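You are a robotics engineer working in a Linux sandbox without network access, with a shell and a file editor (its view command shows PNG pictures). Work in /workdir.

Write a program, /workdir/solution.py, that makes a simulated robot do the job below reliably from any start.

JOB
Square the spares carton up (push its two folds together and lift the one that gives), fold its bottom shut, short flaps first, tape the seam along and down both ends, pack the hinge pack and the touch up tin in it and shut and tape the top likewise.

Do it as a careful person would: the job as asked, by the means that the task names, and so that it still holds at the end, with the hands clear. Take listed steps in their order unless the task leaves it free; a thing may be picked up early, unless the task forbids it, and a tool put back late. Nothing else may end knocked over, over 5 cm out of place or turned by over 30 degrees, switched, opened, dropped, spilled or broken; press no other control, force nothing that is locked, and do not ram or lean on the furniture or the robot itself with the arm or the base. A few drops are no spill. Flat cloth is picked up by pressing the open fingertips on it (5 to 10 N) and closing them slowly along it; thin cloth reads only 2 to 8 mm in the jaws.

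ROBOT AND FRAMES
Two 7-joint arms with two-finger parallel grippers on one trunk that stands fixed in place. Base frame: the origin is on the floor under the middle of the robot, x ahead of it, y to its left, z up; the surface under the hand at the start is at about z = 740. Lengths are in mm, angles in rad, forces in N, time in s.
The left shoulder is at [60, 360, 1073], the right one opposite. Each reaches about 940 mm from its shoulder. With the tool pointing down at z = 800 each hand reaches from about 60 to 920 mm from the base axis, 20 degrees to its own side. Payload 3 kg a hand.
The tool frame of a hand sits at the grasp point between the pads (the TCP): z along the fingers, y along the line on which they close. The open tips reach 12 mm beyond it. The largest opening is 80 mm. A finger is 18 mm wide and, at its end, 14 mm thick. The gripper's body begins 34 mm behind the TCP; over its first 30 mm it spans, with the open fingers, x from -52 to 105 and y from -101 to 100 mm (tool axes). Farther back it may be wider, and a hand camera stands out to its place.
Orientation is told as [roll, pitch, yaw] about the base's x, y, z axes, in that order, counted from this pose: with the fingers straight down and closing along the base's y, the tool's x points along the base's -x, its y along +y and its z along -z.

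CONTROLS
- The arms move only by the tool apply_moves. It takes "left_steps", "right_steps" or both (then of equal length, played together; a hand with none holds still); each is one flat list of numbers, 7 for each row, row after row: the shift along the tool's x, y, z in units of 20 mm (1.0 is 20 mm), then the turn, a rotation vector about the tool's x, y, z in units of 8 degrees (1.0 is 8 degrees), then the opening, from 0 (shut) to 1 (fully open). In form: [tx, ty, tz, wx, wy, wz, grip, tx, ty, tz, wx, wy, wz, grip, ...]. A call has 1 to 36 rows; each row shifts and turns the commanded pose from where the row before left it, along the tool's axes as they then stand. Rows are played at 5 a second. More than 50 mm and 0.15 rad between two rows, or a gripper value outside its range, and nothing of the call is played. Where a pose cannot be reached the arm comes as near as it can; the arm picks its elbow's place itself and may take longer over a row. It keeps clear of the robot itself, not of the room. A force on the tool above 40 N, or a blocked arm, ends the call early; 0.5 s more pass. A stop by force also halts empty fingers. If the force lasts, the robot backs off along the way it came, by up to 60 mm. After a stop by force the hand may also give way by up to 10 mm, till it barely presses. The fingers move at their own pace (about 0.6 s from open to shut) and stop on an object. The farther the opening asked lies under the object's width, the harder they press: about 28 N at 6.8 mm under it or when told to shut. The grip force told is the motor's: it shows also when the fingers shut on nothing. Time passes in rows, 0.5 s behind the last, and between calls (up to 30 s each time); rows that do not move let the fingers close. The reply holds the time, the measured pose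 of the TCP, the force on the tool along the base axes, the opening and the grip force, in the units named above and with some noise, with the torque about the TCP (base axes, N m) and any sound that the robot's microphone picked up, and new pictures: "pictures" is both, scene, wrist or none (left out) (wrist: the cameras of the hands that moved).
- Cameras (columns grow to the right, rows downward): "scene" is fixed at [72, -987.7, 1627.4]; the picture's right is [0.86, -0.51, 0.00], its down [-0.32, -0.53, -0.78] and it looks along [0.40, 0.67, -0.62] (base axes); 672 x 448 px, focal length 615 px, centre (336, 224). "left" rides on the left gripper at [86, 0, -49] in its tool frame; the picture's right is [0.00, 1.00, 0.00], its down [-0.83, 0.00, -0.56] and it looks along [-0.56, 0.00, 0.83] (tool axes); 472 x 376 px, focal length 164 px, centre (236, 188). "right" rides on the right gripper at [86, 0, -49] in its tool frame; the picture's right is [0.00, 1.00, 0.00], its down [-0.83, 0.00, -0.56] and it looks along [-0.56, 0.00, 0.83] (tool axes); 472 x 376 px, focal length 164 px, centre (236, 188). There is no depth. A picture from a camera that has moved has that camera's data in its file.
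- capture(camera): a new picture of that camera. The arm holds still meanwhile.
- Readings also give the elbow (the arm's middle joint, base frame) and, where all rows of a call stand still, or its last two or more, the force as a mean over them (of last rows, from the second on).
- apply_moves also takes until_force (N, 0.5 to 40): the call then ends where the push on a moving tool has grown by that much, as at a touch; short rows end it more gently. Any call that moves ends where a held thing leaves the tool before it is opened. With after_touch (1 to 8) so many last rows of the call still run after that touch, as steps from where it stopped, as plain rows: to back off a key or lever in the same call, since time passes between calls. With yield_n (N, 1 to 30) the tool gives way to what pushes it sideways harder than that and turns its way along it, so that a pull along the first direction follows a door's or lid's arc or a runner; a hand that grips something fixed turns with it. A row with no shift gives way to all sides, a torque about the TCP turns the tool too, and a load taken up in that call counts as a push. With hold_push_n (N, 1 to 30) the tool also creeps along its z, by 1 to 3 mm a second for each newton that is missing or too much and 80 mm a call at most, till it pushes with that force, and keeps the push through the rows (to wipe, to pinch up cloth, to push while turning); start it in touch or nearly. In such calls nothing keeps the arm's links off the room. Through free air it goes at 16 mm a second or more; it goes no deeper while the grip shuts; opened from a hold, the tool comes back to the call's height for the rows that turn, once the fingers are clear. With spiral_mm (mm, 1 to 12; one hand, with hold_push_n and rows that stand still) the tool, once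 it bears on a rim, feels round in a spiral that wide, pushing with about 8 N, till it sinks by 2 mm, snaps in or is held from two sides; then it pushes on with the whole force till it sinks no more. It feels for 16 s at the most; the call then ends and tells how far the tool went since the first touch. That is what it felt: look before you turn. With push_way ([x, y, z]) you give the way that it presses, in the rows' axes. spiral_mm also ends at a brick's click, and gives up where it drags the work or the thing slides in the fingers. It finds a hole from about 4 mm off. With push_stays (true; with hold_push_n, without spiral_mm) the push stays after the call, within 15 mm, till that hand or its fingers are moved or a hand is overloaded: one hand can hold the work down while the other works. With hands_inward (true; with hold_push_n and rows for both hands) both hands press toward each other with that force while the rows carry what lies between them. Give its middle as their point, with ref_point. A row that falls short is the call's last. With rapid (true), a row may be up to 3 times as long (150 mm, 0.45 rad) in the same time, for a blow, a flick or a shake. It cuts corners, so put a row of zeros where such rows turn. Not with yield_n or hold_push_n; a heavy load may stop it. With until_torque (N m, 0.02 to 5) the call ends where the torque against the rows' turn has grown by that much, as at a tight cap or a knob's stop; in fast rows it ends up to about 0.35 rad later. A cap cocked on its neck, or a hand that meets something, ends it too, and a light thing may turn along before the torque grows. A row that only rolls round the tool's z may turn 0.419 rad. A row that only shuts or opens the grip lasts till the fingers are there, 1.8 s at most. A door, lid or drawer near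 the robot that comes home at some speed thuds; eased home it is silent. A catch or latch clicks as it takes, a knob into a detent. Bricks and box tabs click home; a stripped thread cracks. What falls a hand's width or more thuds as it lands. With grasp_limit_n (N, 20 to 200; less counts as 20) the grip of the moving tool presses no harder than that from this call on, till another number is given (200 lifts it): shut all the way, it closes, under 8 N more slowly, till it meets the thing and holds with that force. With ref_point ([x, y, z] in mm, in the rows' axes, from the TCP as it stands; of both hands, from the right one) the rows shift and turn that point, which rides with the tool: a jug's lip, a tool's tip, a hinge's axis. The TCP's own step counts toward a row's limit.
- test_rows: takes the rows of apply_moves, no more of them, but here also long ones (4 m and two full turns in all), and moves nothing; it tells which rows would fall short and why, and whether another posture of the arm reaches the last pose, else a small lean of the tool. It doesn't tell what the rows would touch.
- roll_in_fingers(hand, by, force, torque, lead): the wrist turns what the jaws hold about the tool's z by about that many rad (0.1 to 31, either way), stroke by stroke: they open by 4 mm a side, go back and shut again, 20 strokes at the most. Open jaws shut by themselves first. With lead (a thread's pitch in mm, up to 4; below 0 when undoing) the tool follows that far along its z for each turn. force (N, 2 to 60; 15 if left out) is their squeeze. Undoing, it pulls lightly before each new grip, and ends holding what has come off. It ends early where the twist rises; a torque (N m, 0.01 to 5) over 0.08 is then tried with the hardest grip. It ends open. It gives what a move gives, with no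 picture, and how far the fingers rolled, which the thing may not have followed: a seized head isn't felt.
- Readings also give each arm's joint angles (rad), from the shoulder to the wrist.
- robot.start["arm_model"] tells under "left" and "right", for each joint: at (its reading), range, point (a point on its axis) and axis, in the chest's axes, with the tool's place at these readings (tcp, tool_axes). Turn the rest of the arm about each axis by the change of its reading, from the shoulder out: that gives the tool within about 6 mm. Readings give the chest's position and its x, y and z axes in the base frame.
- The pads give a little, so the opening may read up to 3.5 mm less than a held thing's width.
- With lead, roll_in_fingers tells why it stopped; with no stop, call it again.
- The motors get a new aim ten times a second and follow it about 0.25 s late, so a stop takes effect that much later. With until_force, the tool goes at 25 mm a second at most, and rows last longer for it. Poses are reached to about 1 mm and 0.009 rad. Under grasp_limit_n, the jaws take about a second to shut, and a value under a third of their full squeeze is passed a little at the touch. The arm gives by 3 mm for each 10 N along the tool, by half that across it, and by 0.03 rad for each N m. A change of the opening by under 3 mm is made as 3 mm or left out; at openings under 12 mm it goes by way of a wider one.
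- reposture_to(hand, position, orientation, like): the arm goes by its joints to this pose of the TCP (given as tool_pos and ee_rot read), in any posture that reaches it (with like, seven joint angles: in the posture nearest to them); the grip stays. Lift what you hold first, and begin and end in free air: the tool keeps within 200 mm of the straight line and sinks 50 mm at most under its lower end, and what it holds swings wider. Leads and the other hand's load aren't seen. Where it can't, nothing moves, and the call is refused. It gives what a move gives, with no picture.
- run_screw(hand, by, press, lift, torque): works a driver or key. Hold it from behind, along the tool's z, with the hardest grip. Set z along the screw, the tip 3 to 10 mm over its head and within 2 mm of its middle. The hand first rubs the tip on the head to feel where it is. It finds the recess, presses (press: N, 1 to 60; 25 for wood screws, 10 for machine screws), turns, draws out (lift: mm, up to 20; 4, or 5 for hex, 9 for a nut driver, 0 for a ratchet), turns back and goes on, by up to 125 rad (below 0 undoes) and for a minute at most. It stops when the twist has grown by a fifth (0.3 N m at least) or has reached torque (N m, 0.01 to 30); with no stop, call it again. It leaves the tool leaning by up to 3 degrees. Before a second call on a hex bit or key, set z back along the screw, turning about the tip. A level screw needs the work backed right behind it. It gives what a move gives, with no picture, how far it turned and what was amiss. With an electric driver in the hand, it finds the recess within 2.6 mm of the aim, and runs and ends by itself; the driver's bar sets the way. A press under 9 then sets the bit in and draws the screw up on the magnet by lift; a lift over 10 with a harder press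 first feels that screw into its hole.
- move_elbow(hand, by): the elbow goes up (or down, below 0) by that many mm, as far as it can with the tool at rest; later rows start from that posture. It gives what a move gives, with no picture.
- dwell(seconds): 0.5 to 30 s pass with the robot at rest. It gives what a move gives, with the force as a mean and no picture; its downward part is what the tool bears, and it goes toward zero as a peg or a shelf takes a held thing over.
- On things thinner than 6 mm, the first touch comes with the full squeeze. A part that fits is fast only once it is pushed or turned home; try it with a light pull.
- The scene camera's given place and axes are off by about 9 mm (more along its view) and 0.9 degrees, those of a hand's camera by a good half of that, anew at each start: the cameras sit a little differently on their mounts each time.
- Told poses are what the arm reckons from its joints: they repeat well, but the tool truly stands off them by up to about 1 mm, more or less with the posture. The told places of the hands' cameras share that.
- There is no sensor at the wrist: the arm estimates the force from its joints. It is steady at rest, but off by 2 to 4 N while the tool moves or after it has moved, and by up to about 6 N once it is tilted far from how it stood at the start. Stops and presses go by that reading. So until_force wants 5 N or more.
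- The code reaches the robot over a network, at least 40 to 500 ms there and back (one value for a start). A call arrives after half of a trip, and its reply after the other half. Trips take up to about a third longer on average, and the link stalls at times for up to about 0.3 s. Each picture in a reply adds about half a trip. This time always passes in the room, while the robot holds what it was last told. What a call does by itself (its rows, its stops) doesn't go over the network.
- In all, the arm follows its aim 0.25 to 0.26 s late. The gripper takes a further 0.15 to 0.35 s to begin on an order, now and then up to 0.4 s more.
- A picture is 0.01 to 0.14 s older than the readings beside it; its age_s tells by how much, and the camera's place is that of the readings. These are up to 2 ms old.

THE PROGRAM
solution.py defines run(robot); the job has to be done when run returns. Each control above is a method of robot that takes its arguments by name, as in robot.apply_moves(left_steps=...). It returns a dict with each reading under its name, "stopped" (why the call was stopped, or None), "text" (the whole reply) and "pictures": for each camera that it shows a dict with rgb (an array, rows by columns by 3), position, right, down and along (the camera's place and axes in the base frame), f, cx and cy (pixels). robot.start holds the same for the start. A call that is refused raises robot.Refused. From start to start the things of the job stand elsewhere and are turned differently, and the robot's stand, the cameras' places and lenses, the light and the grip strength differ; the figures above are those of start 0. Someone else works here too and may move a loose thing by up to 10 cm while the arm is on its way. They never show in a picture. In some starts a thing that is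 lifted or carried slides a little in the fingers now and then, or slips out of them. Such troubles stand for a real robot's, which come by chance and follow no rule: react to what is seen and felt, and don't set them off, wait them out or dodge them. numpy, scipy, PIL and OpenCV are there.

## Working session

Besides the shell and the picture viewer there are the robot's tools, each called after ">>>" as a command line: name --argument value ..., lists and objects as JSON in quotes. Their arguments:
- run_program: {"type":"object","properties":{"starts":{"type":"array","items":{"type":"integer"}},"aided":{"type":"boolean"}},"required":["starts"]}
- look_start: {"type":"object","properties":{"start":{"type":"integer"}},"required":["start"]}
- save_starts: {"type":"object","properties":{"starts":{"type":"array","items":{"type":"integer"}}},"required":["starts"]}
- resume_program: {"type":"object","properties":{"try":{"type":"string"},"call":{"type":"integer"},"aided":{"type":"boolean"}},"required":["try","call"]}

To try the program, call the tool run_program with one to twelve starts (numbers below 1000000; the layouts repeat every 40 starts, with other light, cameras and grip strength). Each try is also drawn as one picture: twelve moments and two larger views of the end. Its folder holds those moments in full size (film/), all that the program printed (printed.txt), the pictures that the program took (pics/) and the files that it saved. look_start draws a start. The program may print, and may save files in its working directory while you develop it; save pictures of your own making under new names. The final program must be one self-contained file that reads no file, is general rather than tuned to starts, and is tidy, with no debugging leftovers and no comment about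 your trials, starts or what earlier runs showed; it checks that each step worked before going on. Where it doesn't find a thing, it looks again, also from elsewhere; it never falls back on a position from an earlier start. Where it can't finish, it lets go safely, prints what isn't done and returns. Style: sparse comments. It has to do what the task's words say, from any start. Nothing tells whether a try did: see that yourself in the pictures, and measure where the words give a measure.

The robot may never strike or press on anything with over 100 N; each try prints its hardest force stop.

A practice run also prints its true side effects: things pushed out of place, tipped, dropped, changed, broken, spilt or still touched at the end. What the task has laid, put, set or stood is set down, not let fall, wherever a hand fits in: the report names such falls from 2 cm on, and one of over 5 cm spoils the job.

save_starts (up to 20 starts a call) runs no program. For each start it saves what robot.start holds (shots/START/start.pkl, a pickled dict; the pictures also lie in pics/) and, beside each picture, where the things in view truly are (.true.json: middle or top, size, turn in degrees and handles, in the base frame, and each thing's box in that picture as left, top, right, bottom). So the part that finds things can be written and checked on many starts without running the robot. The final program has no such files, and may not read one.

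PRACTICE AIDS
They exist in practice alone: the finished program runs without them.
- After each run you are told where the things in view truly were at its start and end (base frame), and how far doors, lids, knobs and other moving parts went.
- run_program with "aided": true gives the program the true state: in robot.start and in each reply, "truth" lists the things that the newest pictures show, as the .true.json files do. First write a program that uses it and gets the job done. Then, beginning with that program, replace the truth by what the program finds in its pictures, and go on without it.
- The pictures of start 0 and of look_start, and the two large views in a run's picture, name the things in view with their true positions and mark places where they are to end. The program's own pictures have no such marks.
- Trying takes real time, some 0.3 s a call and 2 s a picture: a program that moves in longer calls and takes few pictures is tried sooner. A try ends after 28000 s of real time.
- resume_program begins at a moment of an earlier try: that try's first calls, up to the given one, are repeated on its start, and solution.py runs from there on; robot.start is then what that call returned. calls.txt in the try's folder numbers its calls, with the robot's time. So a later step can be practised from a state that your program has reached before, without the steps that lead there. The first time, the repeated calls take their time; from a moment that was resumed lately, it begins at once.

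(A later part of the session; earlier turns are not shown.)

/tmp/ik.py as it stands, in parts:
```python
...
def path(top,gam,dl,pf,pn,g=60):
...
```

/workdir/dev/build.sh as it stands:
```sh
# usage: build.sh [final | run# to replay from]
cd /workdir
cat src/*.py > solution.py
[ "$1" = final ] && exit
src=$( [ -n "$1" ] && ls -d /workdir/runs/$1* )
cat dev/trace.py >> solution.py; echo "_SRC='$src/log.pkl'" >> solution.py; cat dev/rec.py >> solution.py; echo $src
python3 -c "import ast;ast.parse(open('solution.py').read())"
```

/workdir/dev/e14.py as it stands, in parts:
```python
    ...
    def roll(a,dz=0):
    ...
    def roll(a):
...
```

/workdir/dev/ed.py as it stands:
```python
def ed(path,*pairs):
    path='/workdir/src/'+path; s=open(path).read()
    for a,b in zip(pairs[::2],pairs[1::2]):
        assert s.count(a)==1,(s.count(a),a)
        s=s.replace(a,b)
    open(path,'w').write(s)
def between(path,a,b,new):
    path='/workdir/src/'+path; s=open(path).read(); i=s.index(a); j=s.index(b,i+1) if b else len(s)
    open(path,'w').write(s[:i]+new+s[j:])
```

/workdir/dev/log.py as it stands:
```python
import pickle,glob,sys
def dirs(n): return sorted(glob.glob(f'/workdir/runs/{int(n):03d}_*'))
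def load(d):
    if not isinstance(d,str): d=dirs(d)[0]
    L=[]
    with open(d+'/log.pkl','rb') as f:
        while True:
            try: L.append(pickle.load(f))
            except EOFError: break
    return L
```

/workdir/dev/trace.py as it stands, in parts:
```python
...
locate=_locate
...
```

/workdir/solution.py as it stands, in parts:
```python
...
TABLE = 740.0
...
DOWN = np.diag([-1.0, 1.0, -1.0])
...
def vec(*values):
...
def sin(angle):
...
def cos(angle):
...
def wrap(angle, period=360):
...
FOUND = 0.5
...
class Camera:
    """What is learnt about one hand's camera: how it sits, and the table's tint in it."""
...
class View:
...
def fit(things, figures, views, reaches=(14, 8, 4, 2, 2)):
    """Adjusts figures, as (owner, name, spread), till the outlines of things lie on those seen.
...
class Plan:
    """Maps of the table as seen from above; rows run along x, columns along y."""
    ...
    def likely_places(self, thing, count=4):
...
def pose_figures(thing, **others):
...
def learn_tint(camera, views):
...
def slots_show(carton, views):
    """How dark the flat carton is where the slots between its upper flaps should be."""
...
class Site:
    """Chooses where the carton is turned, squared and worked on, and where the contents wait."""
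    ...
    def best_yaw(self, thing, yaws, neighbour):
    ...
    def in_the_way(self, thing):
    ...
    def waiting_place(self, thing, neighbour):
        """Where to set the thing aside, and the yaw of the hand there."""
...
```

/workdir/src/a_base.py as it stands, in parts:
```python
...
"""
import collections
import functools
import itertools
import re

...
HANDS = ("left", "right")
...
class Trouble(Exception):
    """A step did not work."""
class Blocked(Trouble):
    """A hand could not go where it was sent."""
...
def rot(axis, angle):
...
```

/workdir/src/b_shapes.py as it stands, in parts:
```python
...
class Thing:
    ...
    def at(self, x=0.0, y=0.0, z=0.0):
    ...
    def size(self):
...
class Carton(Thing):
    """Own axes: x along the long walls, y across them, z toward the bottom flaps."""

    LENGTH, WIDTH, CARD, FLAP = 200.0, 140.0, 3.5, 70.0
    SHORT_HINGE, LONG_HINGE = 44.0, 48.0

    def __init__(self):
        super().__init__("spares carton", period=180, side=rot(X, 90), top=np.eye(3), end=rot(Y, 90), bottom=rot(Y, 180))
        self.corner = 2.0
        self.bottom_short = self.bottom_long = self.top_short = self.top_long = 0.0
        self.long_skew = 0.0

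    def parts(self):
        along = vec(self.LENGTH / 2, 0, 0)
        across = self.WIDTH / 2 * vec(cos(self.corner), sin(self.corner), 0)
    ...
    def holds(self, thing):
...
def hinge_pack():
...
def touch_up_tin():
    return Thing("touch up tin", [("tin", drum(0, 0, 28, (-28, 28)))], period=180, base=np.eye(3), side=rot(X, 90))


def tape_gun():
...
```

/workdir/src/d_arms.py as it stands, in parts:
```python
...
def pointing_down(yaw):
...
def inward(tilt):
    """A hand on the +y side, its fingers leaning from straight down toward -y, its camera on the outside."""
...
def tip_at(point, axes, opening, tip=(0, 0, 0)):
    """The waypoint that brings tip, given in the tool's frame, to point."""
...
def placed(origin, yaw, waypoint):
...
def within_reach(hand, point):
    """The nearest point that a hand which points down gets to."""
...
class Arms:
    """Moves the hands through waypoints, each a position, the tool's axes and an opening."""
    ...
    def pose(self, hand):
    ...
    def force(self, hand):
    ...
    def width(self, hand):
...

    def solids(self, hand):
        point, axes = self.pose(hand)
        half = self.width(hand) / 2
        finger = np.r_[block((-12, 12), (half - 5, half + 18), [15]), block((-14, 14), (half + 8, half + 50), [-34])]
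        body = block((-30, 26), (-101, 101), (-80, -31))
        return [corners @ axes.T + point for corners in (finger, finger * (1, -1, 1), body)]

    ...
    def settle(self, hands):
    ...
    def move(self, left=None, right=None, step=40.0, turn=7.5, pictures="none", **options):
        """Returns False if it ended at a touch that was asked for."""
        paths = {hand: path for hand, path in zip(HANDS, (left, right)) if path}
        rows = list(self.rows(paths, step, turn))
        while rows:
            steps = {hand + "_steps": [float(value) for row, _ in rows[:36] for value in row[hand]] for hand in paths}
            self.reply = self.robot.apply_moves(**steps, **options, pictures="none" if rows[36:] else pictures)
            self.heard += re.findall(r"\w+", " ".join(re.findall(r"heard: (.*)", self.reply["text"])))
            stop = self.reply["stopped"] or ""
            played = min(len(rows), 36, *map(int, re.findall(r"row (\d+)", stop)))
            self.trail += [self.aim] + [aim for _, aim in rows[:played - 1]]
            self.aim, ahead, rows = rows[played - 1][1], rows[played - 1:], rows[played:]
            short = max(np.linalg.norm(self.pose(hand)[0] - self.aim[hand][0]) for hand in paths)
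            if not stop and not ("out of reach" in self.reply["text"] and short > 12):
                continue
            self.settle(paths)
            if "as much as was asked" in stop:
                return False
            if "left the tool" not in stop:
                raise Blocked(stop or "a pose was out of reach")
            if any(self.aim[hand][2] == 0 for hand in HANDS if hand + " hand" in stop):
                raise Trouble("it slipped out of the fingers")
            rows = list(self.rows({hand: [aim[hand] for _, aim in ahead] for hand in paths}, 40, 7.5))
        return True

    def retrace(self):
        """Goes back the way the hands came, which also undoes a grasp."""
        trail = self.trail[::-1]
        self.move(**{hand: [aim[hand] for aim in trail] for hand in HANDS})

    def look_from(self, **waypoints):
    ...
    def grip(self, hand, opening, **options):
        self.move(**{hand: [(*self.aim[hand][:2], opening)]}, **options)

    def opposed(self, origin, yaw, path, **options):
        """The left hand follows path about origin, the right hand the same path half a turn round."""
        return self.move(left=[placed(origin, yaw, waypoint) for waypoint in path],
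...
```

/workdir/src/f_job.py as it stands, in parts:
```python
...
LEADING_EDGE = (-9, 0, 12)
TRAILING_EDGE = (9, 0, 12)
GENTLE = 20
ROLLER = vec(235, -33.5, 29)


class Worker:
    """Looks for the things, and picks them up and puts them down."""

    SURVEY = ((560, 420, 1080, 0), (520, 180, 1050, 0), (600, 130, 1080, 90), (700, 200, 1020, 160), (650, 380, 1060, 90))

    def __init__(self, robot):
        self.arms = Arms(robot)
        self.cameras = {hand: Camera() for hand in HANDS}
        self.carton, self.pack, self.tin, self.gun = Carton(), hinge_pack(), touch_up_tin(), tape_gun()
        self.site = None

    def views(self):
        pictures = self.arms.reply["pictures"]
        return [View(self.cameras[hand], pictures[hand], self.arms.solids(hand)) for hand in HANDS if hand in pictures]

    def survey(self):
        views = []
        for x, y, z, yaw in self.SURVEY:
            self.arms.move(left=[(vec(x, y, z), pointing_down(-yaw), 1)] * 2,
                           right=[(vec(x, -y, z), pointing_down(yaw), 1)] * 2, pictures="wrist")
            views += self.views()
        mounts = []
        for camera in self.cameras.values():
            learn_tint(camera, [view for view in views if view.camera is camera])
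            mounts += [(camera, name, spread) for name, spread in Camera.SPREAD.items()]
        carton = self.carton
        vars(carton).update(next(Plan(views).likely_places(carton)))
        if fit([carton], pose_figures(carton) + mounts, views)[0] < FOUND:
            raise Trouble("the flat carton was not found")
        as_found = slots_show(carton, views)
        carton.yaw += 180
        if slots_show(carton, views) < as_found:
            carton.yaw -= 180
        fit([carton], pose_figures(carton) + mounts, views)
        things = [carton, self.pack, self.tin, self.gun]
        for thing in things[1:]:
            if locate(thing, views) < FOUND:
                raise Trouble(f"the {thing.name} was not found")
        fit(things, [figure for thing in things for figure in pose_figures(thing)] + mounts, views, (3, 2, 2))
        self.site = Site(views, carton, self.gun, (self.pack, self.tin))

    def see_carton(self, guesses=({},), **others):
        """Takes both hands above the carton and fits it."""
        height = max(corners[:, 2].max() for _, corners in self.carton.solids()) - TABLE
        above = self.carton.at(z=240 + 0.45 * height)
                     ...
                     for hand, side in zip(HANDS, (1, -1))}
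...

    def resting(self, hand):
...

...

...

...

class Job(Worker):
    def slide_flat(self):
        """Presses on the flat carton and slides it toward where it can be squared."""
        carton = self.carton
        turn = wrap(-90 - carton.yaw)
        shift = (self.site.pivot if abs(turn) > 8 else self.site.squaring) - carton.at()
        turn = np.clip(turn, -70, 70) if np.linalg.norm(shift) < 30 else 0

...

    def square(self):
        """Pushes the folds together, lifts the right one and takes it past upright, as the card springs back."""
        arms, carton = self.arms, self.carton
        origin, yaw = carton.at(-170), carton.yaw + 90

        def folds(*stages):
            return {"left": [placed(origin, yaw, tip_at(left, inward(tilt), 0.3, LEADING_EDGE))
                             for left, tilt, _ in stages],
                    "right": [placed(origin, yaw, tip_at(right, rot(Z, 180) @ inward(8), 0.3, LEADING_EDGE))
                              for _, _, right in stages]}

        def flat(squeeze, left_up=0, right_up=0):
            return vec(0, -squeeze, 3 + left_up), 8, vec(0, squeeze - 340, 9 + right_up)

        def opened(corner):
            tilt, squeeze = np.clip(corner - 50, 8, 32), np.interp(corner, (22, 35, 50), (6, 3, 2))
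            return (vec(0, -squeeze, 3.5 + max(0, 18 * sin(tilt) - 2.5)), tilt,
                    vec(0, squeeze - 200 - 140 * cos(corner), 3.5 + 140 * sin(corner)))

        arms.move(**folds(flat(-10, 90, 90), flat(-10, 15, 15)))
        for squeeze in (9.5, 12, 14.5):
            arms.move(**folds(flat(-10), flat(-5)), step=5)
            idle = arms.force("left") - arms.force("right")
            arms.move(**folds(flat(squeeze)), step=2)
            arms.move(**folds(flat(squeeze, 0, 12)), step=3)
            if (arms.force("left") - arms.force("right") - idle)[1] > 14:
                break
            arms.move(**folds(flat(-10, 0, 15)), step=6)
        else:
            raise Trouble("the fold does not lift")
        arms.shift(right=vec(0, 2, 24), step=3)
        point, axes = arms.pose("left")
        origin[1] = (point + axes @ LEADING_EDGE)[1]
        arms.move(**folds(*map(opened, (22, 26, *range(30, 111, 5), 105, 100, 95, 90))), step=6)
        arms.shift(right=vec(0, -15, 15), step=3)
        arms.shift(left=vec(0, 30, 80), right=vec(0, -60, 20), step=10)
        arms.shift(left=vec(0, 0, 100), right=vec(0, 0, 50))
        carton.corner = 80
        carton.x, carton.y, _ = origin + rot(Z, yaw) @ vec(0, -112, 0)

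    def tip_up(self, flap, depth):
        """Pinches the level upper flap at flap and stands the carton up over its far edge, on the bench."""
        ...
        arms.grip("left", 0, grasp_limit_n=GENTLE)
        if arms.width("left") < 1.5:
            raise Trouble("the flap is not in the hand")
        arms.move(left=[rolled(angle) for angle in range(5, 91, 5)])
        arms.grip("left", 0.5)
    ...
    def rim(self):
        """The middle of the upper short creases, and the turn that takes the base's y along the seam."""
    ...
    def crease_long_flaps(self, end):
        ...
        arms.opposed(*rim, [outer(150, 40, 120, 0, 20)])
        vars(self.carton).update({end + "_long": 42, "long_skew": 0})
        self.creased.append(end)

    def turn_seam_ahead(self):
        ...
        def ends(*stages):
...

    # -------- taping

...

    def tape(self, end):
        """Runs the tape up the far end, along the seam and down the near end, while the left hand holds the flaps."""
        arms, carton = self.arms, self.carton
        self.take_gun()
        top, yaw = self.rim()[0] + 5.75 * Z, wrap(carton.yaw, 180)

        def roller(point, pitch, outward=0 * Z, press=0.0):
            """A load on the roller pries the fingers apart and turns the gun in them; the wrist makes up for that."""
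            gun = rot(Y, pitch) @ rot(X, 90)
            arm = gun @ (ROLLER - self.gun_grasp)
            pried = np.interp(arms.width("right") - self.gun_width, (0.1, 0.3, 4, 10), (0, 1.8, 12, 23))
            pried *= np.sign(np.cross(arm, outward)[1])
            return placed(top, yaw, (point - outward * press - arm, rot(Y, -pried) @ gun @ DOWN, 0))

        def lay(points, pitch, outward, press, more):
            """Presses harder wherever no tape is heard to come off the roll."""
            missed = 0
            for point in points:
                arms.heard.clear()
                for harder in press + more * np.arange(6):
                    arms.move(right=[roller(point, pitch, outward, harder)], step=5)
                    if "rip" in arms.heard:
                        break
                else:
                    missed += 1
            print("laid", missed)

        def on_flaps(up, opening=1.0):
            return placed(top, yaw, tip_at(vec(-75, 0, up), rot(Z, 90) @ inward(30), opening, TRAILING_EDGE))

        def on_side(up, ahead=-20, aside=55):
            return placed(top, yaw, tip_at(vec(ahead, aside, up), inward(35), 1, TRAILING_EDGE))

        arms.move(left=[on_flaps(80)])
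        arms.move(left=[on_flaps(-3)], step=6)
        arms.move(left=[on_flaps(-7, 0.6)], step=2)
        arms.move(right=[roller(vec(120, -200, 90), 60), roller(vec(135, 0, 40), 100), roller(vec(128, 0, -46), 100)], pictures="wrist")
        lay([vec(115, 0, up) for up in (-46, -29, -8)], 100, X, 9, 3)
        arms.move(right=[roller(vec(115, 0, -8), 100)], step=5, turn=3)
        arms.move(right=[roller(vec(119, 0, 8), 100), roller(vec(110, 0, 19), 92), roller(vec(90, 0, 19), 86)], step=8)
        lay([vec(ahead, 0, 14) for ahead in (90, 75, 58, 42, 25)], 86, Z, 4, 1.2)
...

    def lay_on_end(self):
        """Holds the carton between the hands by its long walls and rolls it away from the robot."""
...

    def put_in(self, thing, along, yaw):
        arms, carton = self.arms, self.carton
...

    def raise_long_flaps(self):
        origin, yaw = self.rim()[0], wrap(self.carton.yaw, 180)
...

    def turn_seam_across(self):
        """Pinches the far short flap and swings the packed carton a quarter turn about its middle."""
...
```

```bash
cd /workdir; cat > /tmp/e.py <<'EOF'
exec(open('dev/ed.py').read())
ed('a_base.py','import collections\n','import collections\nimport contextlib\nimport copy\n')
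ed('b_shapes.py','''period=180,
                 base=np.eye(3), side=rot(Y, 90), end=rot(X, 90))''','''period=180,
                 base=np.eye(3), side=rot(Y, 90))''','base=np.eye(3), side=rot(X, 90))','base=np.eye(3), side=rot(Y, 90))',
   '''        self.long_skew = 0.0
''','''        self.long_skew = 0.0
        self.creased = self.taped = ()
''')
ed('d_arms.py','''            short = max(np.linalg.norm(self.pose(hand)[0] - self.aim[hand][0]) for hand in paths)
            if not stop and not ("out of reach" in self.reply["text"] and short > 12):
                continue
            self.settle(paths)
            if "as much as was asked" in stop:
                return False
            if "left the tool" not in stop:
                raise Blocked(stop or "a pose was out of reach")
            if any(self.aim[hand][2] == 0 for hand in HANDS if hand + " hand" in stop):
                raise Trouble("it slipped out of the fingers")
            rows = list(self.rows({hand: [aim[hand] for _, aim in ahead] for hand in paths}, 40, 7.5))
        return True
''','''            short = max(np.linalg.norm(self.pose(hand)[0] - self.aim[hand][0]) for hand in paths)
            if not stop and short > 12 and "out of reach" in self.reply["text"]:
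                stop = "a pose was out of reach"
            if stop:
                self.settle(paths)
            if any(self.aim[hand][2] == 0 and not self.holding(hand) for hand in HANDS):
                raise Trouble("the hand is empty")
            if "as much as was asked" in stop:
                return False
            if "left the tool" in stop:
                rows = list(self.rows({hand: [aim[hand] for _, aim in ahead] for hand in paths}, 40, 7.5))
            elif stop:
                raise Blocked(stop)
        return True
''','''    def solids(self, hand):''','''    def holding(self, hand):
        return self.aim[hand][2] == 0 and self.width(hand) > 1.2

    def solids(self, hand):''')
EOF
python3 /tmp/e.py; grep -B1 -A2 "left the tool" runs/047_start*/out.txt runs/040_start36/out.txt runs/021*/out.txt | cut -c1-330; python3 - <<'EOF'
import sys; sys.path.insert(0,'/workdir/dev')
from log import *
import glob
for d in ['047_start58','047_start76','040_start36']+[x.split('/')[-1] for x in glob.glob('/workdir/runs/021*')]:
    L=load('/workdir/runs/'+d)
    for i,(n,r,kw) in enumerate(L):
        if isinstance(r,dict) and 'left the tool' in (r.get('stopped') or ''): print(d,i,r['stopped'],[(r[h+'_gripper_width'],r[h+'_grasp_force']) for h in('left','right')])
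EOF
```

```text
runs/047_start58/out.txt-#174 pick:678 t412 L[723 254 808] F[2 1 -4] w55.8 bbf=90 btf=-31 ftf=-31 lw=90 in[-0 0 24] t0 
runs/047_start58/out.txt:#175 put_in:990 t413 L[724 254 915] F[-0 2 -1] btf=-31 ftf=-31 lw=90 stopped in row 5 (left hand): the held thing left the tool; the commanded pose is now the measured one
runs/047_start58/out.txt:put_in: stopped in row 5 (left hand): the held thing left the tool; the commanded pose is now the measured one
runs/047_start58/out.txt-#176 let_go:1071 t414 L[724 254 914] F[-1 1 1] R[560 -337 1060] F[0 -1 -1] btf=-31 ftf=-31 lw=90 
runs/047_start58/out.txt-#177 let_go:1072 t417 L[725 254 1040] F[0 0 -1] R[560 -337 1060] F[1 -1 -0] btf=-31 ftf=-31 lw=90 
--
runs/047_start76/out.txt-#12 set_aside:687 t30 L[603 304 849] F[0 1 -3] w49.0 lw=2 in[1 0 20] t0 
runs/047_start76/out.txt:#13 set_aside:688 t32 L[540 340 824] F[0 1 0] lw=2 stopped in row 6 (left hand): the held thing left the tool; the commanded pose is now the measured one
runs/047_start76/out.txt:set_aside: stopped in row 6 (left hand): the held thing left the tool; the commanded pose is now the measured one
runs/047_start76/out.txt-#14 let_go:1071 t34 L[540 340 824] F[0 -0 -0] R[560 -331 1060] F[0 0 -2] lw=2 
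runs/047_start76/out.txt-#15 let_go:1072 t37 L[540 340 984] F[0 1 -1] R[560 -331 1060] F[-1 1 -2] lw=2 
--
runs/047_start76/out.txt-#61 fold_long_flaps:817 t157 L[609 44 935] F[3 -1 14] R[579 -100 934] F[-4 3 12] bbf=56 fbf=54 ftf=1 lbf=89 lw=88 rbf=89 
runs/047_start76/out.txt:#62 fold_long_flaps:817 t162 L[605 47 930] F[-2 4 8] R[584 -102 930] F[-2 3 0] bbf=70 fbf=68 lbf=89 lw=89 rbf=89 stopped in row 11 (left hand): the held thing left the tool; the commanded pose is now the measured one
runs/047_start76/out.txt:fold_long_flaps: stopped in row 11 (left hand): the held thing left the tool; the commanded pose is now the measured one
runs/047_start76/out.txt-#63 let_go:1071 t164 L[611 47 948] F[-1 1 22] R[582 -95 943] F[-3 3 1] bbf=37 btf=2 fbf=36 ftf=3 lbf=90 lw=87 rbf=88 stopped in row 1 (right hand): the force on the tool passed its limit at 46 N (the readings are from after the stop); the commanded pose is now the measured one
runs/047_start76/out.txt-Traceback (most recent call last):
--
runs/047_start76/out.txt-    raise Trouble(stop or "a pose was out of reach")
runs/047_start76/out.txt:<run_path>.Trouble: stopped in row 11 (left hand): the held thing left the tool; the commanded pose is now the measured one
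runs/047_start76/out.txt-
runs/047_start76/out.txt-During handling of the above exception, another exception occurred:
--
runs/040_start36/out.txt-#12 make_room:673 t29 L[603 305 854] F[-1 -2 -4] w49.1 lw=2 
runs/040_start36/out.txt:#13 make_room:674 t30 L[559 330 854] F[0 -1 1] lw=2 stopped in row 3 (left hand): the held thing left the tool; the commanded pose is now the measured one
runs/040_start36/out.txt-Traceback (most recent call last):
runs/040_start36/out.txt-  File "solution.py", line 1118, in run
--
runs/040_start36/out.txt-    raise Trouble(stop or "a pose was out of reach")
runs/040_start36/out.txt:<run_path>.Trouble: stopped in row 3 (left hand): the held thing left the tool; the commanded pose is now the measured one
047_start58 175 stopped in row 5 (left hand): the held thing left the tool; the commanded pose is now the measured one [(50.2, 0.1), (79.9, 0.0)]
047_start76 13 stopped in row 6 (left hand): the held thing left the tool; the commanded pose is now the measured one [(36.6, 0.1), (80.0, 0.0)]
047_start76 62 stopped in row 11 (left hand): the held thing left the tool; the commanded pose is now the measured one [(16.1, 0.5), (16.4, 1.7)]
040_start36 13 stopped in row 3 (left hand): the held thing left the tool; the commanded pose is now the measured one [(29.2, 0.0), (80.0, 0.1)]
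```

```bash
cd /workdir; python3 - <<'EOF'
import sys; sys.path.insert(0,'/workdir/dev')
from log import *
import glob,collections
for d in sorted(glob.glob('/workdir/runs/04[0-7]*')):
    L=load(d); o=collections.defaultdict(list)
    for i,(n,r,kw) in enumerate(L):
        if isinstance(r,dict):
            for h in('left','right'):
                if kw.get(h+'_steps') and kw[h+'_steps'][-1]==0: o[h[0],round(r[h+'_gripper_width']/10)].append((r[h+'_grasp_force'],r[h+'_gripper_width']))
    print(d[-11:],{k:(min(v)[0],min(w for _,w in v)) for k,v in o.items()})
EOF
```

```text
040_start36 {('l', 5): (19.5, 49.1), ('l', 3): (0.0, 29.2)}
040_start40 {('l', 6): (19.7, 55.6), ('l', 5): (19.9, 49.0)}
040_start58 {('l', 6): (17.5, 55.8), ('l', 5): (18.6, 49.2), ('l', 0): (18.9, 3.3)}
041_start40 {('l', 6): (19.4, 55.5), ('l', 5): (19.4, 49.0), ('l', 0): (19.9, 3.4), ('r', 2): (19.5, 22.1)}
041_start61 {('l', 6): (17.7, 55.2)}
042_start40 {('l', 6): (19.4, 55.5), ('l', 5): (19.4, 49.0), ('l', 0): (19.9, 3.4), ('r', 2): (19.8, 22.1)}
043_start40 {('l', 6): (19.4, 55.5), ('l', 5): (19.4, 49.0), ('l', 0): (19.9, 3.4), ('r', 2): (19.6, 22.1), ('r', 3): (19.6, 25.2)}
044_start40 {('l', 6): (19.4, 55.5), ('l', 5): (19.4, 49.0), ('l', 0): (19.9, 3.4), ('r', 2): (19.4, 22.1)}
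045_start40 {('l', 6): (19.4, 55.5), ('l', 5): (19.4, 49.0), ('l', 0): (19.9, 3.4), ('r', 2): (19.3, 22.1), ('r', 3): (19.2, 25.2)}
046_start58 {('l', 6): (17.7, 55.8), ('l', 5): (17.6, 48.8), ('l', 0): (18.9, 3.0), ('r', 2): (31.4, 22.1), ('r', 3): (31.5, 25.1)}
046_start61 {('l', 6): (17.5, 55.2), ('l', 5): (17.0, 49.1), ('l', 0): (18.6, 3.4), ('r', 2): (36.2, 22.0)}
046_start76 {('l', 5): (16.2, 49.0), ('l', 0): (17.1, 3.1), ('r', 2): (28.2, 22.0), ('l', 6): (17.2, 55.2)}
047_start58 {('l', 6): (17.4, 55.8), ('l', 5): (0.1, 48.8), ('l', 0): (18.8, 3.3), ('r', 2): (31.1, 22.1)}
047_start61 {('l', 6): (17.6, 55.2), ('l', 5): (17.3, 49.1), ('l', 0): (18.6, 3.4), ('r', 2): (36.3, 22.0)}
047_start76 {('l', 5): (16.6, 49.0), ('l', 4): (0.1, 36.6), ('l', 0): (17.7, 3.4)}
```

```bash
cd /workdir; cat > /tmp/e.py <<'EOF'
exec(open('dev/ed.py').read())
ed('d_arms.py','''self.aim[hand][2] == 0 and self.width(hand) > 1.2
''','''self.aim[hand][2] == 0 and self.width(hand) > 1.2 and self.reply[hand + "_grasp_force"] > 5
''','''        self.move(**{hand: [(*self.aim[hand][:2], opening)]}, **options)
''','''        self.move(**{hand: [(*self.aim[hand][:2], opening)]}, **options)
        if opening:
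            self.trail.clear()
''','''        trail = self.trail[::-1]
        self.move(**{hand: [aim[hand] for aim in trail] for hand in HANDS})
''','''        self.move(**{hand: [aim[hand] for aim in self.trail[::-1]] for hand in HANDS})

    def back_off(self, hands):
        """Lets go, draws the fingers back along their length and lifts the hands."""
        paths = {}
        for hand in hands:
            point, axes, opening = self.aim[hand]
            behind = point - 60 * axes[:, 2] * (point[2] < TABLE + 270)
            above = behind + Z * np.clip(TABLE + 300 - behind[2], 0, 200)
            paths[hand] = [(place, axes, opening or 0.85) for place in (point, point, point, point, behind, above)]
        self.move(**paths, step=15)
''')
between('f_job.py','class Worker:','class Job(Worker):','''class Worker:
    """Looks for the things, and picks them up and puts them down."""

    SURVEY = ((560, 420, 1080, 0), (520, 180, 1050, 0), (600, 130, 1080, 90), (700, 200, 1020, 160), (650, 380, 1060, 90))
    SECOND_SURVEY = ((520, 480, 1120, 60), (480, 250, 1130, 20), (660, 150, 1110, 70))

    def __init__(self, robot):
        self.arms = Arms(robot)
        self.cameras = {hand: Camera() for hand in HANDS}
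        self.carton, self.pack, self.tin, self.gun = Carton(), hinge_pack(), touch_up_tin(), tape_gun()
        self.site = self.gun_home = self.gun_grasp = self.gun_width = None

    def views(self, **waypoints):
        pictures = self.arms.look_from(**waypoints)
        return [View(self.cameras[hand], picture, self.arms.solids(hand)) for hand, picture in pictures.items()]

    def look_round(self, poses):
        return [view for x, y, z, yaw in poses for view in self.views(left=(vec(x, y, z), pointing_down(-yaw), 1),
                                                                      right=(vec(x, -y, z), pointing_down(yaw), 1))]

    def survey(self):
        views = self.look_round(self.SURVEY)
        try:
            self.find_things(views)
        except Trouble:
            self.find_things(views + self.look_round(self.SECOND_SURVEY))

    def find_things(self, views):
        """Also learns how the cameras sit on their mounts, from the known sizes of the things."""
        mounts = []
        for camera in self.cameras.values():
            vars(camera).update(vars(Camera()))
            learn_tint(camera, [view for view in views if view.camera is camera])
            mounts += [(camera, name, spread) for name, spread in Camera.SPREAD.items()]
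        carton = self.carton
        vars(carton).update(next(Plan(views).likely_places(carton)))
        if fit([carton], pose_figures(carton) + mounts, views)[0] < FOUND:
            raise Trouble("the flat carton was not found")
        as_found = slots_show(carton, views)
        carton.yaw += 180
        if slots_show(carton, views) < as_found:
            carton.yaw -= 180
        fit([carton], pose_figures(carton) + mounts, views)
        things = [carton, self.pack, self.tin, self.gun]
        for thing in things[1:]:
            if locate(thing, views) < FOUND:
                raise Trouble(f"the {thing.name} was not found")
        fit(things, [figure for thing in things for figure in pose_figures(thing)] + mounts, views, (3, 2, 2))
        self.site = Site(views, carton, self.gun, (self.pack, self.tin))

    def free_hands(self):
        return HANDS[:1] if self.arms.holding("right") else HANDS

    def see_carton(self, guesses, **others):
        height = max(corners[:, 2].max() for _, corners in self.carton.solids()) - TABLE
        above = self.carton.at(z=240 + 0.45 * height)
        for aside, apart, yaw in ((vec(0, 0, 0), 125, 0), (vec(-70, 0, 30), 170, 30), (vec(20, 0, 60), 230, -20)):
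            poses = {hand: (within_reach(hand, above + aside + side * apart * Y), pointing_down(side * (yaw - 90)), 1)
                     for hand, side in zip(self.free_hands(), (1, -1))}
            if locate(self.carton, self.views(**poses), guesses, **others) >= FOUND:
                return
        raise Trouble("the carton was not found")

    def resting(self, hand):
        side = 1 if hand == "left" else -1
        return self.site.bench + vec(-35, 300 * side, 320), pointing_down(-90 * side), 1

    def search(self, hand, thing):
        """Looks from high up, then over the whole table, for a thing that may lie in any way."""
        side = 1 if hand == "left" else -1
        guesses = [{"rest": rest, "z": z} for rest in thing.rests for z in (0, 2 * Carton.CARD)]
        above = within_reach(hand, vec(thing.x, thing.y, TABLE + 270))
        views = [view for yaw in (0, -90) for view in self.views(**{hand: (above, pointing_down(side * yaw), 1)})]
        if locate(thing, views, guesses) < FOUND and locate(thing, self.look_round(self.SURVEY), guesses) < FOUND:
            raise Trouble(f"the {thing.name} was not found")

    def hover(self, hand, thing, grasp):
        """Follows the thing till it is seen to lie under the hand; grasp() gives the pose to take it in."""
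        for _ in range(4):
            point, axes = grasp()
            if locate(thing, self.views(**{hand: (point + 130 * Z, axes, 1)})) < FOUND:
                break
            if np.linalg.norm(grasp()[0] - point) < 12:
                return grasp()
        raise Trouble(f"the {thing.name} is not where it was")

    def grasp_of(self, thing):
        if thing is self.tin and thing.rest == "base":
            return thing.at(z=52), pointing_down(self.site.best_yaw(thing, range(-160, 21, 15), self.pack))
        return thing.at(z=min(thing.size()[2], 46)), pointing_down(wrap(thing.yaw - 20, 180) - 70)

    def pick(self, thing):
        """Lifts the pack or the tin with the left hand; returns how far it reaches below the grasp point."""
        arms = self.arms
        point, axes = self.grasp_of(thing)
        overhead = within_reach("left", vec(*point[:2], arms.aim["left"][0][2]))
        arms.move(left=[(overhead, axes, 1)], right=[self.resting("right")])
        point, axes = self.hover("left", thing, lambda: self.grasp_of(thing))
        arms.move(left=[(point + 40 * Z, axes, 1)], step=25)
        if not arms.move(left=[(point, axes, 1)], step=5, until_force=10):
            raise Trouble(f"something is in the way of the {thing.name}")
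        arms.grip("left", 0, grasp_limit_n=GENTLE)
        if abs(arms.width("left") - thing.size()[0]) > 4:
            raise Trouble(f"the {thing.name} sits badly in the hand")
        arms.shift(left=15 * Z, step=4)
        return point[2] - thing.at()[2]

    def set_aside(self, thing):
        arms = self.arms
        below = self.pick(thing)
        place, yaw = self.site.waiting_place(thing, self.pack if thing is self.tin else self.tin)
        arms.shift(left=55 * Z, step=15)
        arms.move(left=[(place + (below + up) * Z, pointing_down(yaw), 0) for up in (70, 15)], step=20)
        arms.shift(left=-15 * Z, step=2, until_force=6)
        arms.grip("left", 1)
        thing.x, thing.y, thing.z, thing.yaw = place[0], place[1], 0, yaw + 90
        self.hover("left", thing, lambda: self.grasp_of(thing))

    def gun_raised(self, gun, share, up=0.0, opening=0.0):
        """Turns the gun toward upright on its nose, which would droop in the fingers if lifted flat."""
        turn = rot(Z, wrap(gun.yaw) * (1 - share) - 25 * share) @ rot(Y, 25 * share) @ rot(X, 60 * share)
        nose = gun.at(*ROLLER[:2], up + 12 * np.hypot(*turn[2, :2]))
        return nose + turn @ (self.gun_grasp - ROLLER * (1, 1, 0)), turn @ DOWN, opening

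    def hover_over_gun(self):
        self.hover("right", self.gun, lambda: (self.gun.at(90, 0, 45), pointing_down(wrap(self.gun.yaw))))

    def take_gun(self, gun):
        arms = self.arms
        arms.move(right=[self.resting("right")])
        self.hover_over_gun()
        self.gun_grasp = vec(60, 0, 28)
        arms.move(right=[self.gun_raised(gun, 0, 50, 0.6)], step=25)
        if not arms.move(right=[self.gun_raised(gun, 0, 0, 0.6)], step=5, until_force=12):
            raise Trouble("something is in the way of the tape gun")
        arms.grip("right", 0, grasp_limit_n=200)
        self.gun_grasp = rot(Z, -gun.yaw) @ (arms.pose("right")[0] - gun.at()) * (1, 0, 1)
        self.gun_width = arms.width("right")
        if abs(self.gun_width - 22) > 3:
            raise Trouble("the tape gun sits badly in the hand")
        self.gun_home = self.gun_home or copy.copy(gun)
        arms.move(right=[self.gun_raised(gun, share) for share in np.linspace(0.07, 1, 14)])
        arms.shift(right=170 * Z, step=20, pictures="wrist")

    def put_gun_back(self, gun):
        arms, home = self.arms, self.gun_home
        arms.move(right=[self.gun_raised(home, 1, 170), self.gun_raised(home, 1, 25)], step=30)
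        arms.move(right=[self.gun_raised(home, share, 1) for share in np.linspace(1, 0, 15) ** 1.5], step=10)
        arms.grip("right", 0.6)
        arms.shift(right=70 * Z, step=25)
        vars(gun).update(vars(home))
        self.hover_over_gun()
        if np.linalg.norm(gun.at(100) - home.at(100)) < 30 and abs(wrap(gun.yaw - home.yaw)) < 18:
            self.gun_home = None
        arms.move(right=[self.resting("right")])


''')
ed('f_job.py','''class Job(Worker):
''','''class Job(Worker):
    def __init__(self, robot):
        super().__init__(robot)
        self.waiting = [self.pack, self.tin]
        self.stuck = {"bottom": set(), "top": set()}

''')
between('f_job.py','    def square(self):','    def tip_up(','''    def square(self):
        """Pushes the folds together, lifts the right one and takes it past upright, as the card springs back."""
        arms, carton = self.arms, self.carton
        origin, yaw = carton.at(-100 - 70 * cos(carton.corner)), carton.yaw + 90

        def folds(*stages):
            return {"left": [placed(origin, yaw, tip_at(left, inward(tilt), 0.3, LEADING_EDGE))
                             for left, tilt, _ in stages],
                    "right": [placed(origin, yaw, tip_at(right, rot(Z, 180) @ inward(8), 0.3, LEADING_EDGE))
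                              for _, _, right in stages]}

        def flat(squeeze, left_up=0, right_up=0):
            return vec(0, -squeeze, 3 + left_up), 8, vec(0, squeeze - 340, 9 + right_up)

        def opened(corner, gap=0, up=0):
            tilt, squeeze = np.clip(corner - 50, 8, 32), np.interp(corner, (22, 35, 50), (6, 3, 2)) - gap
            return (vec(0, -squeeze, 3.5 + up + max(0, 18 * sin(tilt) - 2.5)), tilt,
                    vec(0, squeeze - 200 - 140 * cos(corner), 3.5 + up + 140 * sin(corner)))

        def lift_fold():
            arms.move(**folds(flat(-10, 90, 90), flat(-10, 15, 15)))
            for squeeze in (9.5, 12, 14.5):
                arms.move(**folds(flat(-10), flat(-5)), step=5)
                idle = arms.force("left") - arms.force("right")
                arms.move(**folds(flat(squeeze)), step=2)
                arms.move(**folds(flat(squeeze, 0, 12)), step=3)
                if (arms.force("left") - arms.force("right") - idle)[1] > 14:
                    return arms.shift(right=vec(0, 2, 24), step=3)
                arms.move(**folds(flat(-10, 0, 15)), step=6)
            raise Trouble("the fold does not lift")

        if carton.corner < Carton.FLAT:
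            lift_fold()
            point, axes = arms.pose("left")
            origin[1] = (point + axes @ LEADING_EDGE)[1]
        else:
            arms.move(**folds(opened(carton.corner, 25, 130), opened(carton.corner, 15)), step=25)
        corners = [corner for corner in (22, 26, *range(30, 111, 5), 105, 100, 95, 90) if corner > carton.corner - 3]
        arms.move(**folds(*map(opened, corners)), step=6)
        arms.shift(right=vec(0, -15, 15), step=3)
        arms.shift(left=vec(0, 30, 80), right=vec(0, -60, 20), step=10)
        arms.shift(left=vec(0, 0, 100), right=vec(0, 0, 50))
        carton.corner = 80
        carton.x, carton.y, _ = origin + rot(Z, yaw) @ vec(0, -112, 0)

''')
ed('b_shapes.py','''    SHORT_HINGE, LONG_HINGE = 44.0, 48.0
''','''    SHORT_HINGE, LONG_HINGE = 44.0, 48.0
    FLAT, SQUARED = 18, 55
''')
ed('f_job.py','''        if arms.width("left") < 1.5:
            raise Trouble("the flap is not in the hand")
''','','''        vars(self.carton).update({end + "_long": 42, "long_skew": 0})
        self.creased.append(end)
''','''        vars(self.carton).update({end + "_long": 42, "long_skew": 0})
        self.carton.creased += (end,)
''')
between('f_job.py','    # -------- taping','    def lay_on_end(','''    def tape(self, end):
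        arms, carton = self.arms, self.carton
        try:
            self.draw_tape(self.stuck[end])
        except Blocked as trouble:
            print(f"Taping was cut short: {trouble}.")
        arms.shift(right=115 * Z, step=15)
        arms.shift(left=70 * Z, step=10)
        arms.shift(right=vec(460 - arms.aim["right"][0][0], -300, 0), pictures="wrist")
        if len(self.stuck[end]) >= len(FAR_END + SEAM + NEAR_END) - 2:
            vars(carton).update({end + "_short": 90, end + "_long": 90, "long_skew": 0})
            carton.taped += (end,)

    def draw_tape(self, stuck):
        """Runs the tape up the far end, along the seam and down the near end, while the left hand holds the flaps."""
        arms = self.arms
        top, yaw = self.rim()[0] + 5.75 * Z, wrap(self.carton.yaw, 180)

        def roller(ahead, up, pitch, outward=0 * Z, press=0.0, aside=0):
            """A load on the roller pries the fingers apart and turns the gun in them; the wrist makes up for that."""
            gun = rot(Y, pitch) @ rot(X, 90)
            arm = gun @ (ROLLER - self.gun_grasp)
            pried = np.interp(arms.width("right") - self.gun_width, (0.1, 0.3, 4, 10), (0, 1.8, 12, 23))
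            pried *= np.sign(np.cross(arm, outward)[1])
            return placed(top, yaw, (vec(ahead, aside, up) - outward * press - arm, rot(Y, -pried) @ gun @ DOWN, 0))

        def lay(spots, pitch, outward, press, more):
            """Presses harder wherever no tape is heard to come off the roll."""
            for spot in spots:
                arms.heard.clear()
                for harder in press + more * np.arange(6):
                    arms.move(right=[roller(*spot, pitch, outward, harder)], step=5)
                    if "rip" in arms.heard or spot in stuck:
                        stuck.add(spot)
                        break

        def on_flaps(up, opening=1.0):
            return placed(top, yaw, tip_at(vec(-75, 0, up), rot(Z, 90) @ inward(30), opening, TRAILING_EDGE))

        def on_side(up, ahead=-20, aside=55):
            return placed(top, yaw, tip_at(vec(ahead, aside, up), inward(35), 1, TRAILING_EDGE))

        arms.move(left=[on_flaps(80)])
        arms.move(left=[on_flaps(-3)], step=6)
        arms.move(left=[on_flaps(-7, 0.6)], step=2)
        arms.move(right=[roller(120, 90, 60, aside=-200), roller(135, 40, 100), roller(128, -46, 100)], pictures="wrist")
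        lay(FAR_END, 100, X, 9, 3)
        arms.move(right=[roller(*FAR_END[-1], 100)], step=5, turn=3)
        arms.move(right=[roller(119, 8, 100), roller(110, 19, 92), roller(90, 19, 86)], step=8)
        lay(SEAM[:5], 86, Z, 4, 1.2)
        arms.move(left=[on_flaps(60, 0.6)], step=10)
        arms.move(left=[on_side(90, -130, 160), on_side(40)])
        arms.move(left=[on_side(-7)], step=6)
        lay(SEAM[5:], 84, Z, 4, 1.2)
        arms.move(right=[roller(-95, 19, 80), roller(-120, 17, 50), roller(-121, -4, 20)], step=12)
        lay(NEAR_END, 20, -X, 3, 1.5)
        for pitch in (30, *range(48, 65, 3)):
            arms.move(right=[roller(-115, -53, pitch, -X, 2)], step=6)
            if "snap" in arms.heard:
                break
        arms.move(right=[roller(-145, -55, 47)], step=15)

''')
ed('f_job.py','''ROLLER = vec(235, -33.5, 29)
''','''ROLLER = vec(235, -33.5, 29)

# Where the roller's axle stands as it presses the tape on, ahead of and above the middle of the seam.
FAR_END = [(115, up) for up in (-46, -29, -8)]
SEAM = [(ahead, 14) for ahead in (90, 75, 58, 42, 25, 8, -8, -25, -42, -58, -75, -91)]
NEAR_END = [(-115, up) for up in (-4, -24, -42)]
''')
between('f_job.py','    def put_in(','    def raise_long_flaps(','''    def put_in(self, thing):
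        """Lowers it into the free half of the carton, as deep as the hand fits between the flaps."""
        arms, carton = self.arms, self.carton
        below = self.pick(thing)
        far_half = thing is self.tin and self.pack.x < carton.x
        askew = wrap(carton.yaw, 180)
        place = carton.at() + rot(Z, askew) @ X * (42 if far_half else -42)
        yaw = askew if far_half else askew - 179.5
        arms.shift(left=170 * Z, step=25)
        arms.move(left=[(place + up * Z, pointing_down(yaw), 0) for up in (185 + below, 125)], step=25)
        arms.shift(left=-45 * Z, step=6)
        arms.shift(left=-8 * Z, step=2)
        arms.grip("left", 0.85)
        arms.shift(left=130 * Z, step=15)
        thing.x, thing.y, thing.z, thing.yaw = place[0], place[1], 2 * Carton.CARD, yaw + 90
        if locate(thing, self.views(left=arms.aim["left"])) < FOUND:
            raise Trouble(f"the {thing.name} is not seen in the carton")

''')
between('f_job.py','    def turn_seam_across(',None,'''    def drag(self, end, place, yaw):
        """Pinches the near (-1) or far (1) short flap and slides the open carton to this place and yaw."""
        arms, carton = self.arms, self.carton
        start, askew = self.rim()[0], wrap(carton.yaw, 180)
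        shift, turn = (place - start) * (1, 1, 0), yaw - askew

        def flap(share, up, opening):
            return placed(start + shift * share, askew + turn * share, (vec(101.75 * end, 0, up), inward(0), opening))

        arms.move(left=[flap(0, 130, 0.6)], right=[self.resting("right")])
        arms.move(left=[flap(0, 54, 0.6)], step=20)
        arms.grip("left", 0, grasp_limit_n=GENTLE)
        arms.move(left=[flap(share, 57, 0) for share in np.linspace(0, 1, 31)], step=15)
        arms.move(left=[flap(1, 54, 0)])
        arms.grip("left", 0.5)
        arms.shift(left=70 * Z)
        carton.x, carton.y, carton.yaw = place[0], place[1], carton.yaw + turn

    def turn_seam_across(self):
        self.drag(1, self.site.bench, 90)

    def slide_carton(self, y):
        self.drag(-1, vec(self.site.bench[0], y, TABLE), 0)

    # -------- the order of work

    def look(self, before):
        """Fits the carton as the last step should have left it, else as it was before or one roll further."""
        carton = self.carton
        figures = {"corner": 10} if carton.corner > 5 and not carton.taped else {}
        upper = {"top": "bottom", "bottom": "top"}.get(carton.rest)
        if upper and upper not in carton.taped:
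            figures.update({upper + "_short": 10, upper + "_long": 20, "long_skew": 10})
        rolled = [{"rest": rest} for last, rest in itertools.pairwise(carton.rests) if last == before["rest"]]
        self.see_carton([before, *rolled], **figures)

    def squaring_step(self):
        carton = self.carton
        if carton.corner >= Carton.SQUARED:
            return self.stand_on_top_flaps,
        if carton.corner >= Carton.FLAT:
            return self.square,
        for thing in self.waiting[::-1]:
            if self.site.in_the_way(thing):
                return self.set_aside, thing
        ready = abs(wrap(carton.yaw + 90)) < 4 and np.linalg.norm(carton.at() - self.site.squaring) < 14
        return (self.square if ready else self.slide_flat),

    def packing_step(self):
        carton, thing = self.carton, self.waiting[0]
        ahead, aside, _ = thing.at() - carton.at()
        clear = np.clip(thing.y - 240 * np.sign(aside), self.site.bench[1] - 150, self.site.bench[1] + 120)
        if abs(ahead) < 215 and abs(aside) < 220 and abs(clear - carton.y) > 20:
            return self.slide_carton, round(clear, -1)
        return (self.spread_long_flaps,) if carton.top_long > -20 else (self.put_in, thing)

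    def closing_step(self, end):
        carton = self.carton
        short, long = getattr(carton, end + "_short"), getattr(carton, end + "_long")
        across = abs(wrap(carton.yaw, 180)) > 45
        if long < 20 and not across:
            if np.linalg.norm(carton.at() - self.site.bench) > 40:
                return self.slide_carton, self.site.bench[1]
            return (self.raise_long_flaps if long < -16 else self.turn_seam_across),
        if long < 20:
            return (self.fold_short_flaps if short < 25 else self.fold_long_flaps), end
        if across:
            return (self.turn_seam_ahead,) if end in carton.creased else (self.crease_long_flaps, end)
        return self.tape, end

    def carton_step(self):
        carton = self.carton
        if carton.rest == "side":
            return self.squaring_step()
        if "bottom" not in carton.taped:
            return self.closing_step("bottom")
        if carton.rest != "bottom":
            return (self.lay_on_end if carton.rest == "top" else self.stand_on_bottom),
        if self.waiting:
            return self.packing_step()
        return () if "top" in carton.taped else self.closing_step("top")

    def next_step(self):
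        """The step that the state last seen calls for, and what it acts on."""
        step, armed = self.carton_step(), self.arms.holding("right")
        if self.tape in step:
            return step if armed else (self.take_gun, self.gun)
        if self.gun_home:
            return (self.put_gun_back if armed else self.take_gun), self.gun
        return step

    def recover(self, trouble, thing=None):
        arms, hand = self.arms, "right" if thing is self.gun else "left"
        last_held = arms.pose(hand)[0] if arms.aim[hand][2] == 0 and not arms.holding(hand) else None
        if isinstance(trouble, Blocked):
            with contextlib.suppress(Trouble):
                arms.retrace()
        arms.back_off(self.free_hands())
        if thing and hand in self.free_hands():
            if last_held is not None:
                thing.x, thing.y, _ = last_held
            self.search(hand, thing)

    def do(self):
        self.survey()
        tries = collections.Counter()
        while planned := self.next_step():
            step, *what = planned
            name = step.__name__.replace("_", " ")
            tries[planned, self.carton.taped] += 1
            if tries[planned, self.carton.taped] > (8 if step == self.slide_flat else 4):
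                raise Trouble(f"the step '{name}' does not work")
            before = dict(vars(self.carton))
            self.arms.trail.clear()
            try:
                step(*what)
            except Trouble as trouble:
                print(f"Could not {name}: {trouble}.")
                things = [self.gun] if step == self.tape else [thing for thing in what if isinstance(thing, Thing)]
                self.recover(trouble, *things)
            self.look(before)
            self.waiting = [thing for thing in self.waiting if not self.carton.holds(thing)]

    def left_to_do(self):
        carton = self.carton
        return (["square the carton"] * (carton.corner < Carton.SQUARED)
                + ["shut and tape the bottom"] * ("bottom" not in carton.taped)
                + [f"pack the {thing.name}" for thing in self.waiting]
                + ["shut and tape the top"] * ("top" not in carton.taped)
                + ["put the tape gun back"] * bool(self.gun_home))


def run(robot):
    job = Job(robot)
    try:
        job.do()
        print("The carton is packed, and shut and taped at both ends.")
    except (Trouble, robot.Refused) as trouble:
        with contextlib.suppress(Trouble, robot.Refused):
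            if job.gun_home and job.arms.holding("right"):
                job.put_gun_back(job.gun)
        with contextlib.suppress(Trouble, robot.Refused):
            job.arms.back_off(HANDS)
        print(f"Stopped, as {trouble}. Still to do: {', '.join(job.left_to_do()) or 'nothing'}.")
''')
EOF
python3 /tmp/e.py; sed -i 's/guesses=({},)/guesses=()/; s/in(.move.,/in("look_from","views","<listcomp>","move",/' dev/trace.py; python3 --version; sh dev/build.sh; python3 -m pyflakes solution.py 2>&1 | head
```

```text
Python 3.13.15
python3.13: No module named pyflakes
```

```bash
cd /workdir; cat > dev/sum.py <<'EOF'
import sys,glob,re,numpy as np,collections
for d in sorted(glob.glob(f'/workdir/runs/{sys.argv[1]}*')):
    try: T=open(d+'/out.txt').read().split('\n')
    except Exception: print(d,'no out'); continue
    Q=collections.defaultdict(list); E=collections.defaultdict(list); notes=[]; last=''; F=(0,''); lays=0
    for l in T:
        if l.startswith('#'):
            last=' '.join(l.split()[:3]); lays+=' lay:' in l
            for m in re.findall(r'F\[(.*?)\]',l):
                F=max(F,(round(np.linalg.norm([float(x) for x in m.split()])),' '.join(l.split()[:2])))
            if 'thud' in l or 'out of reach' in l or ('left the tool' in l and 'fold_long' not in l): notes.append(last+' '+re.sub(r'.*?(heard|stopped|out of reach)',r'\1',l)[:60])
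        elif 'SEE' in l:
            m=re.match(r'\s*SEE .*?(\w+) q([\d.]+)',l); Q[m[1]].append(float(m[2]))
            e=re.search(r'err \[(.*)\]',l)
            if e and float(m[2])>=.5: E[m[1]].append(max(abs(float(x)) for x in e[1].split()[:2]))
        elif l and not l.startswith((' ','Traceback')): notes.append(last.split(' ')[0]+' '+l[:110])
    print(d.split('/')[-1],last,f'lay{lays} F{F}',' '.join(f'{k} q{min(v):.2f} e{max(E[k] or [0]):.1f}' for k,v in Q.items()))
    for n in notes:
        if 'is packed' not in n: print('     ',n)
EOF
```

```text
(no output)
```

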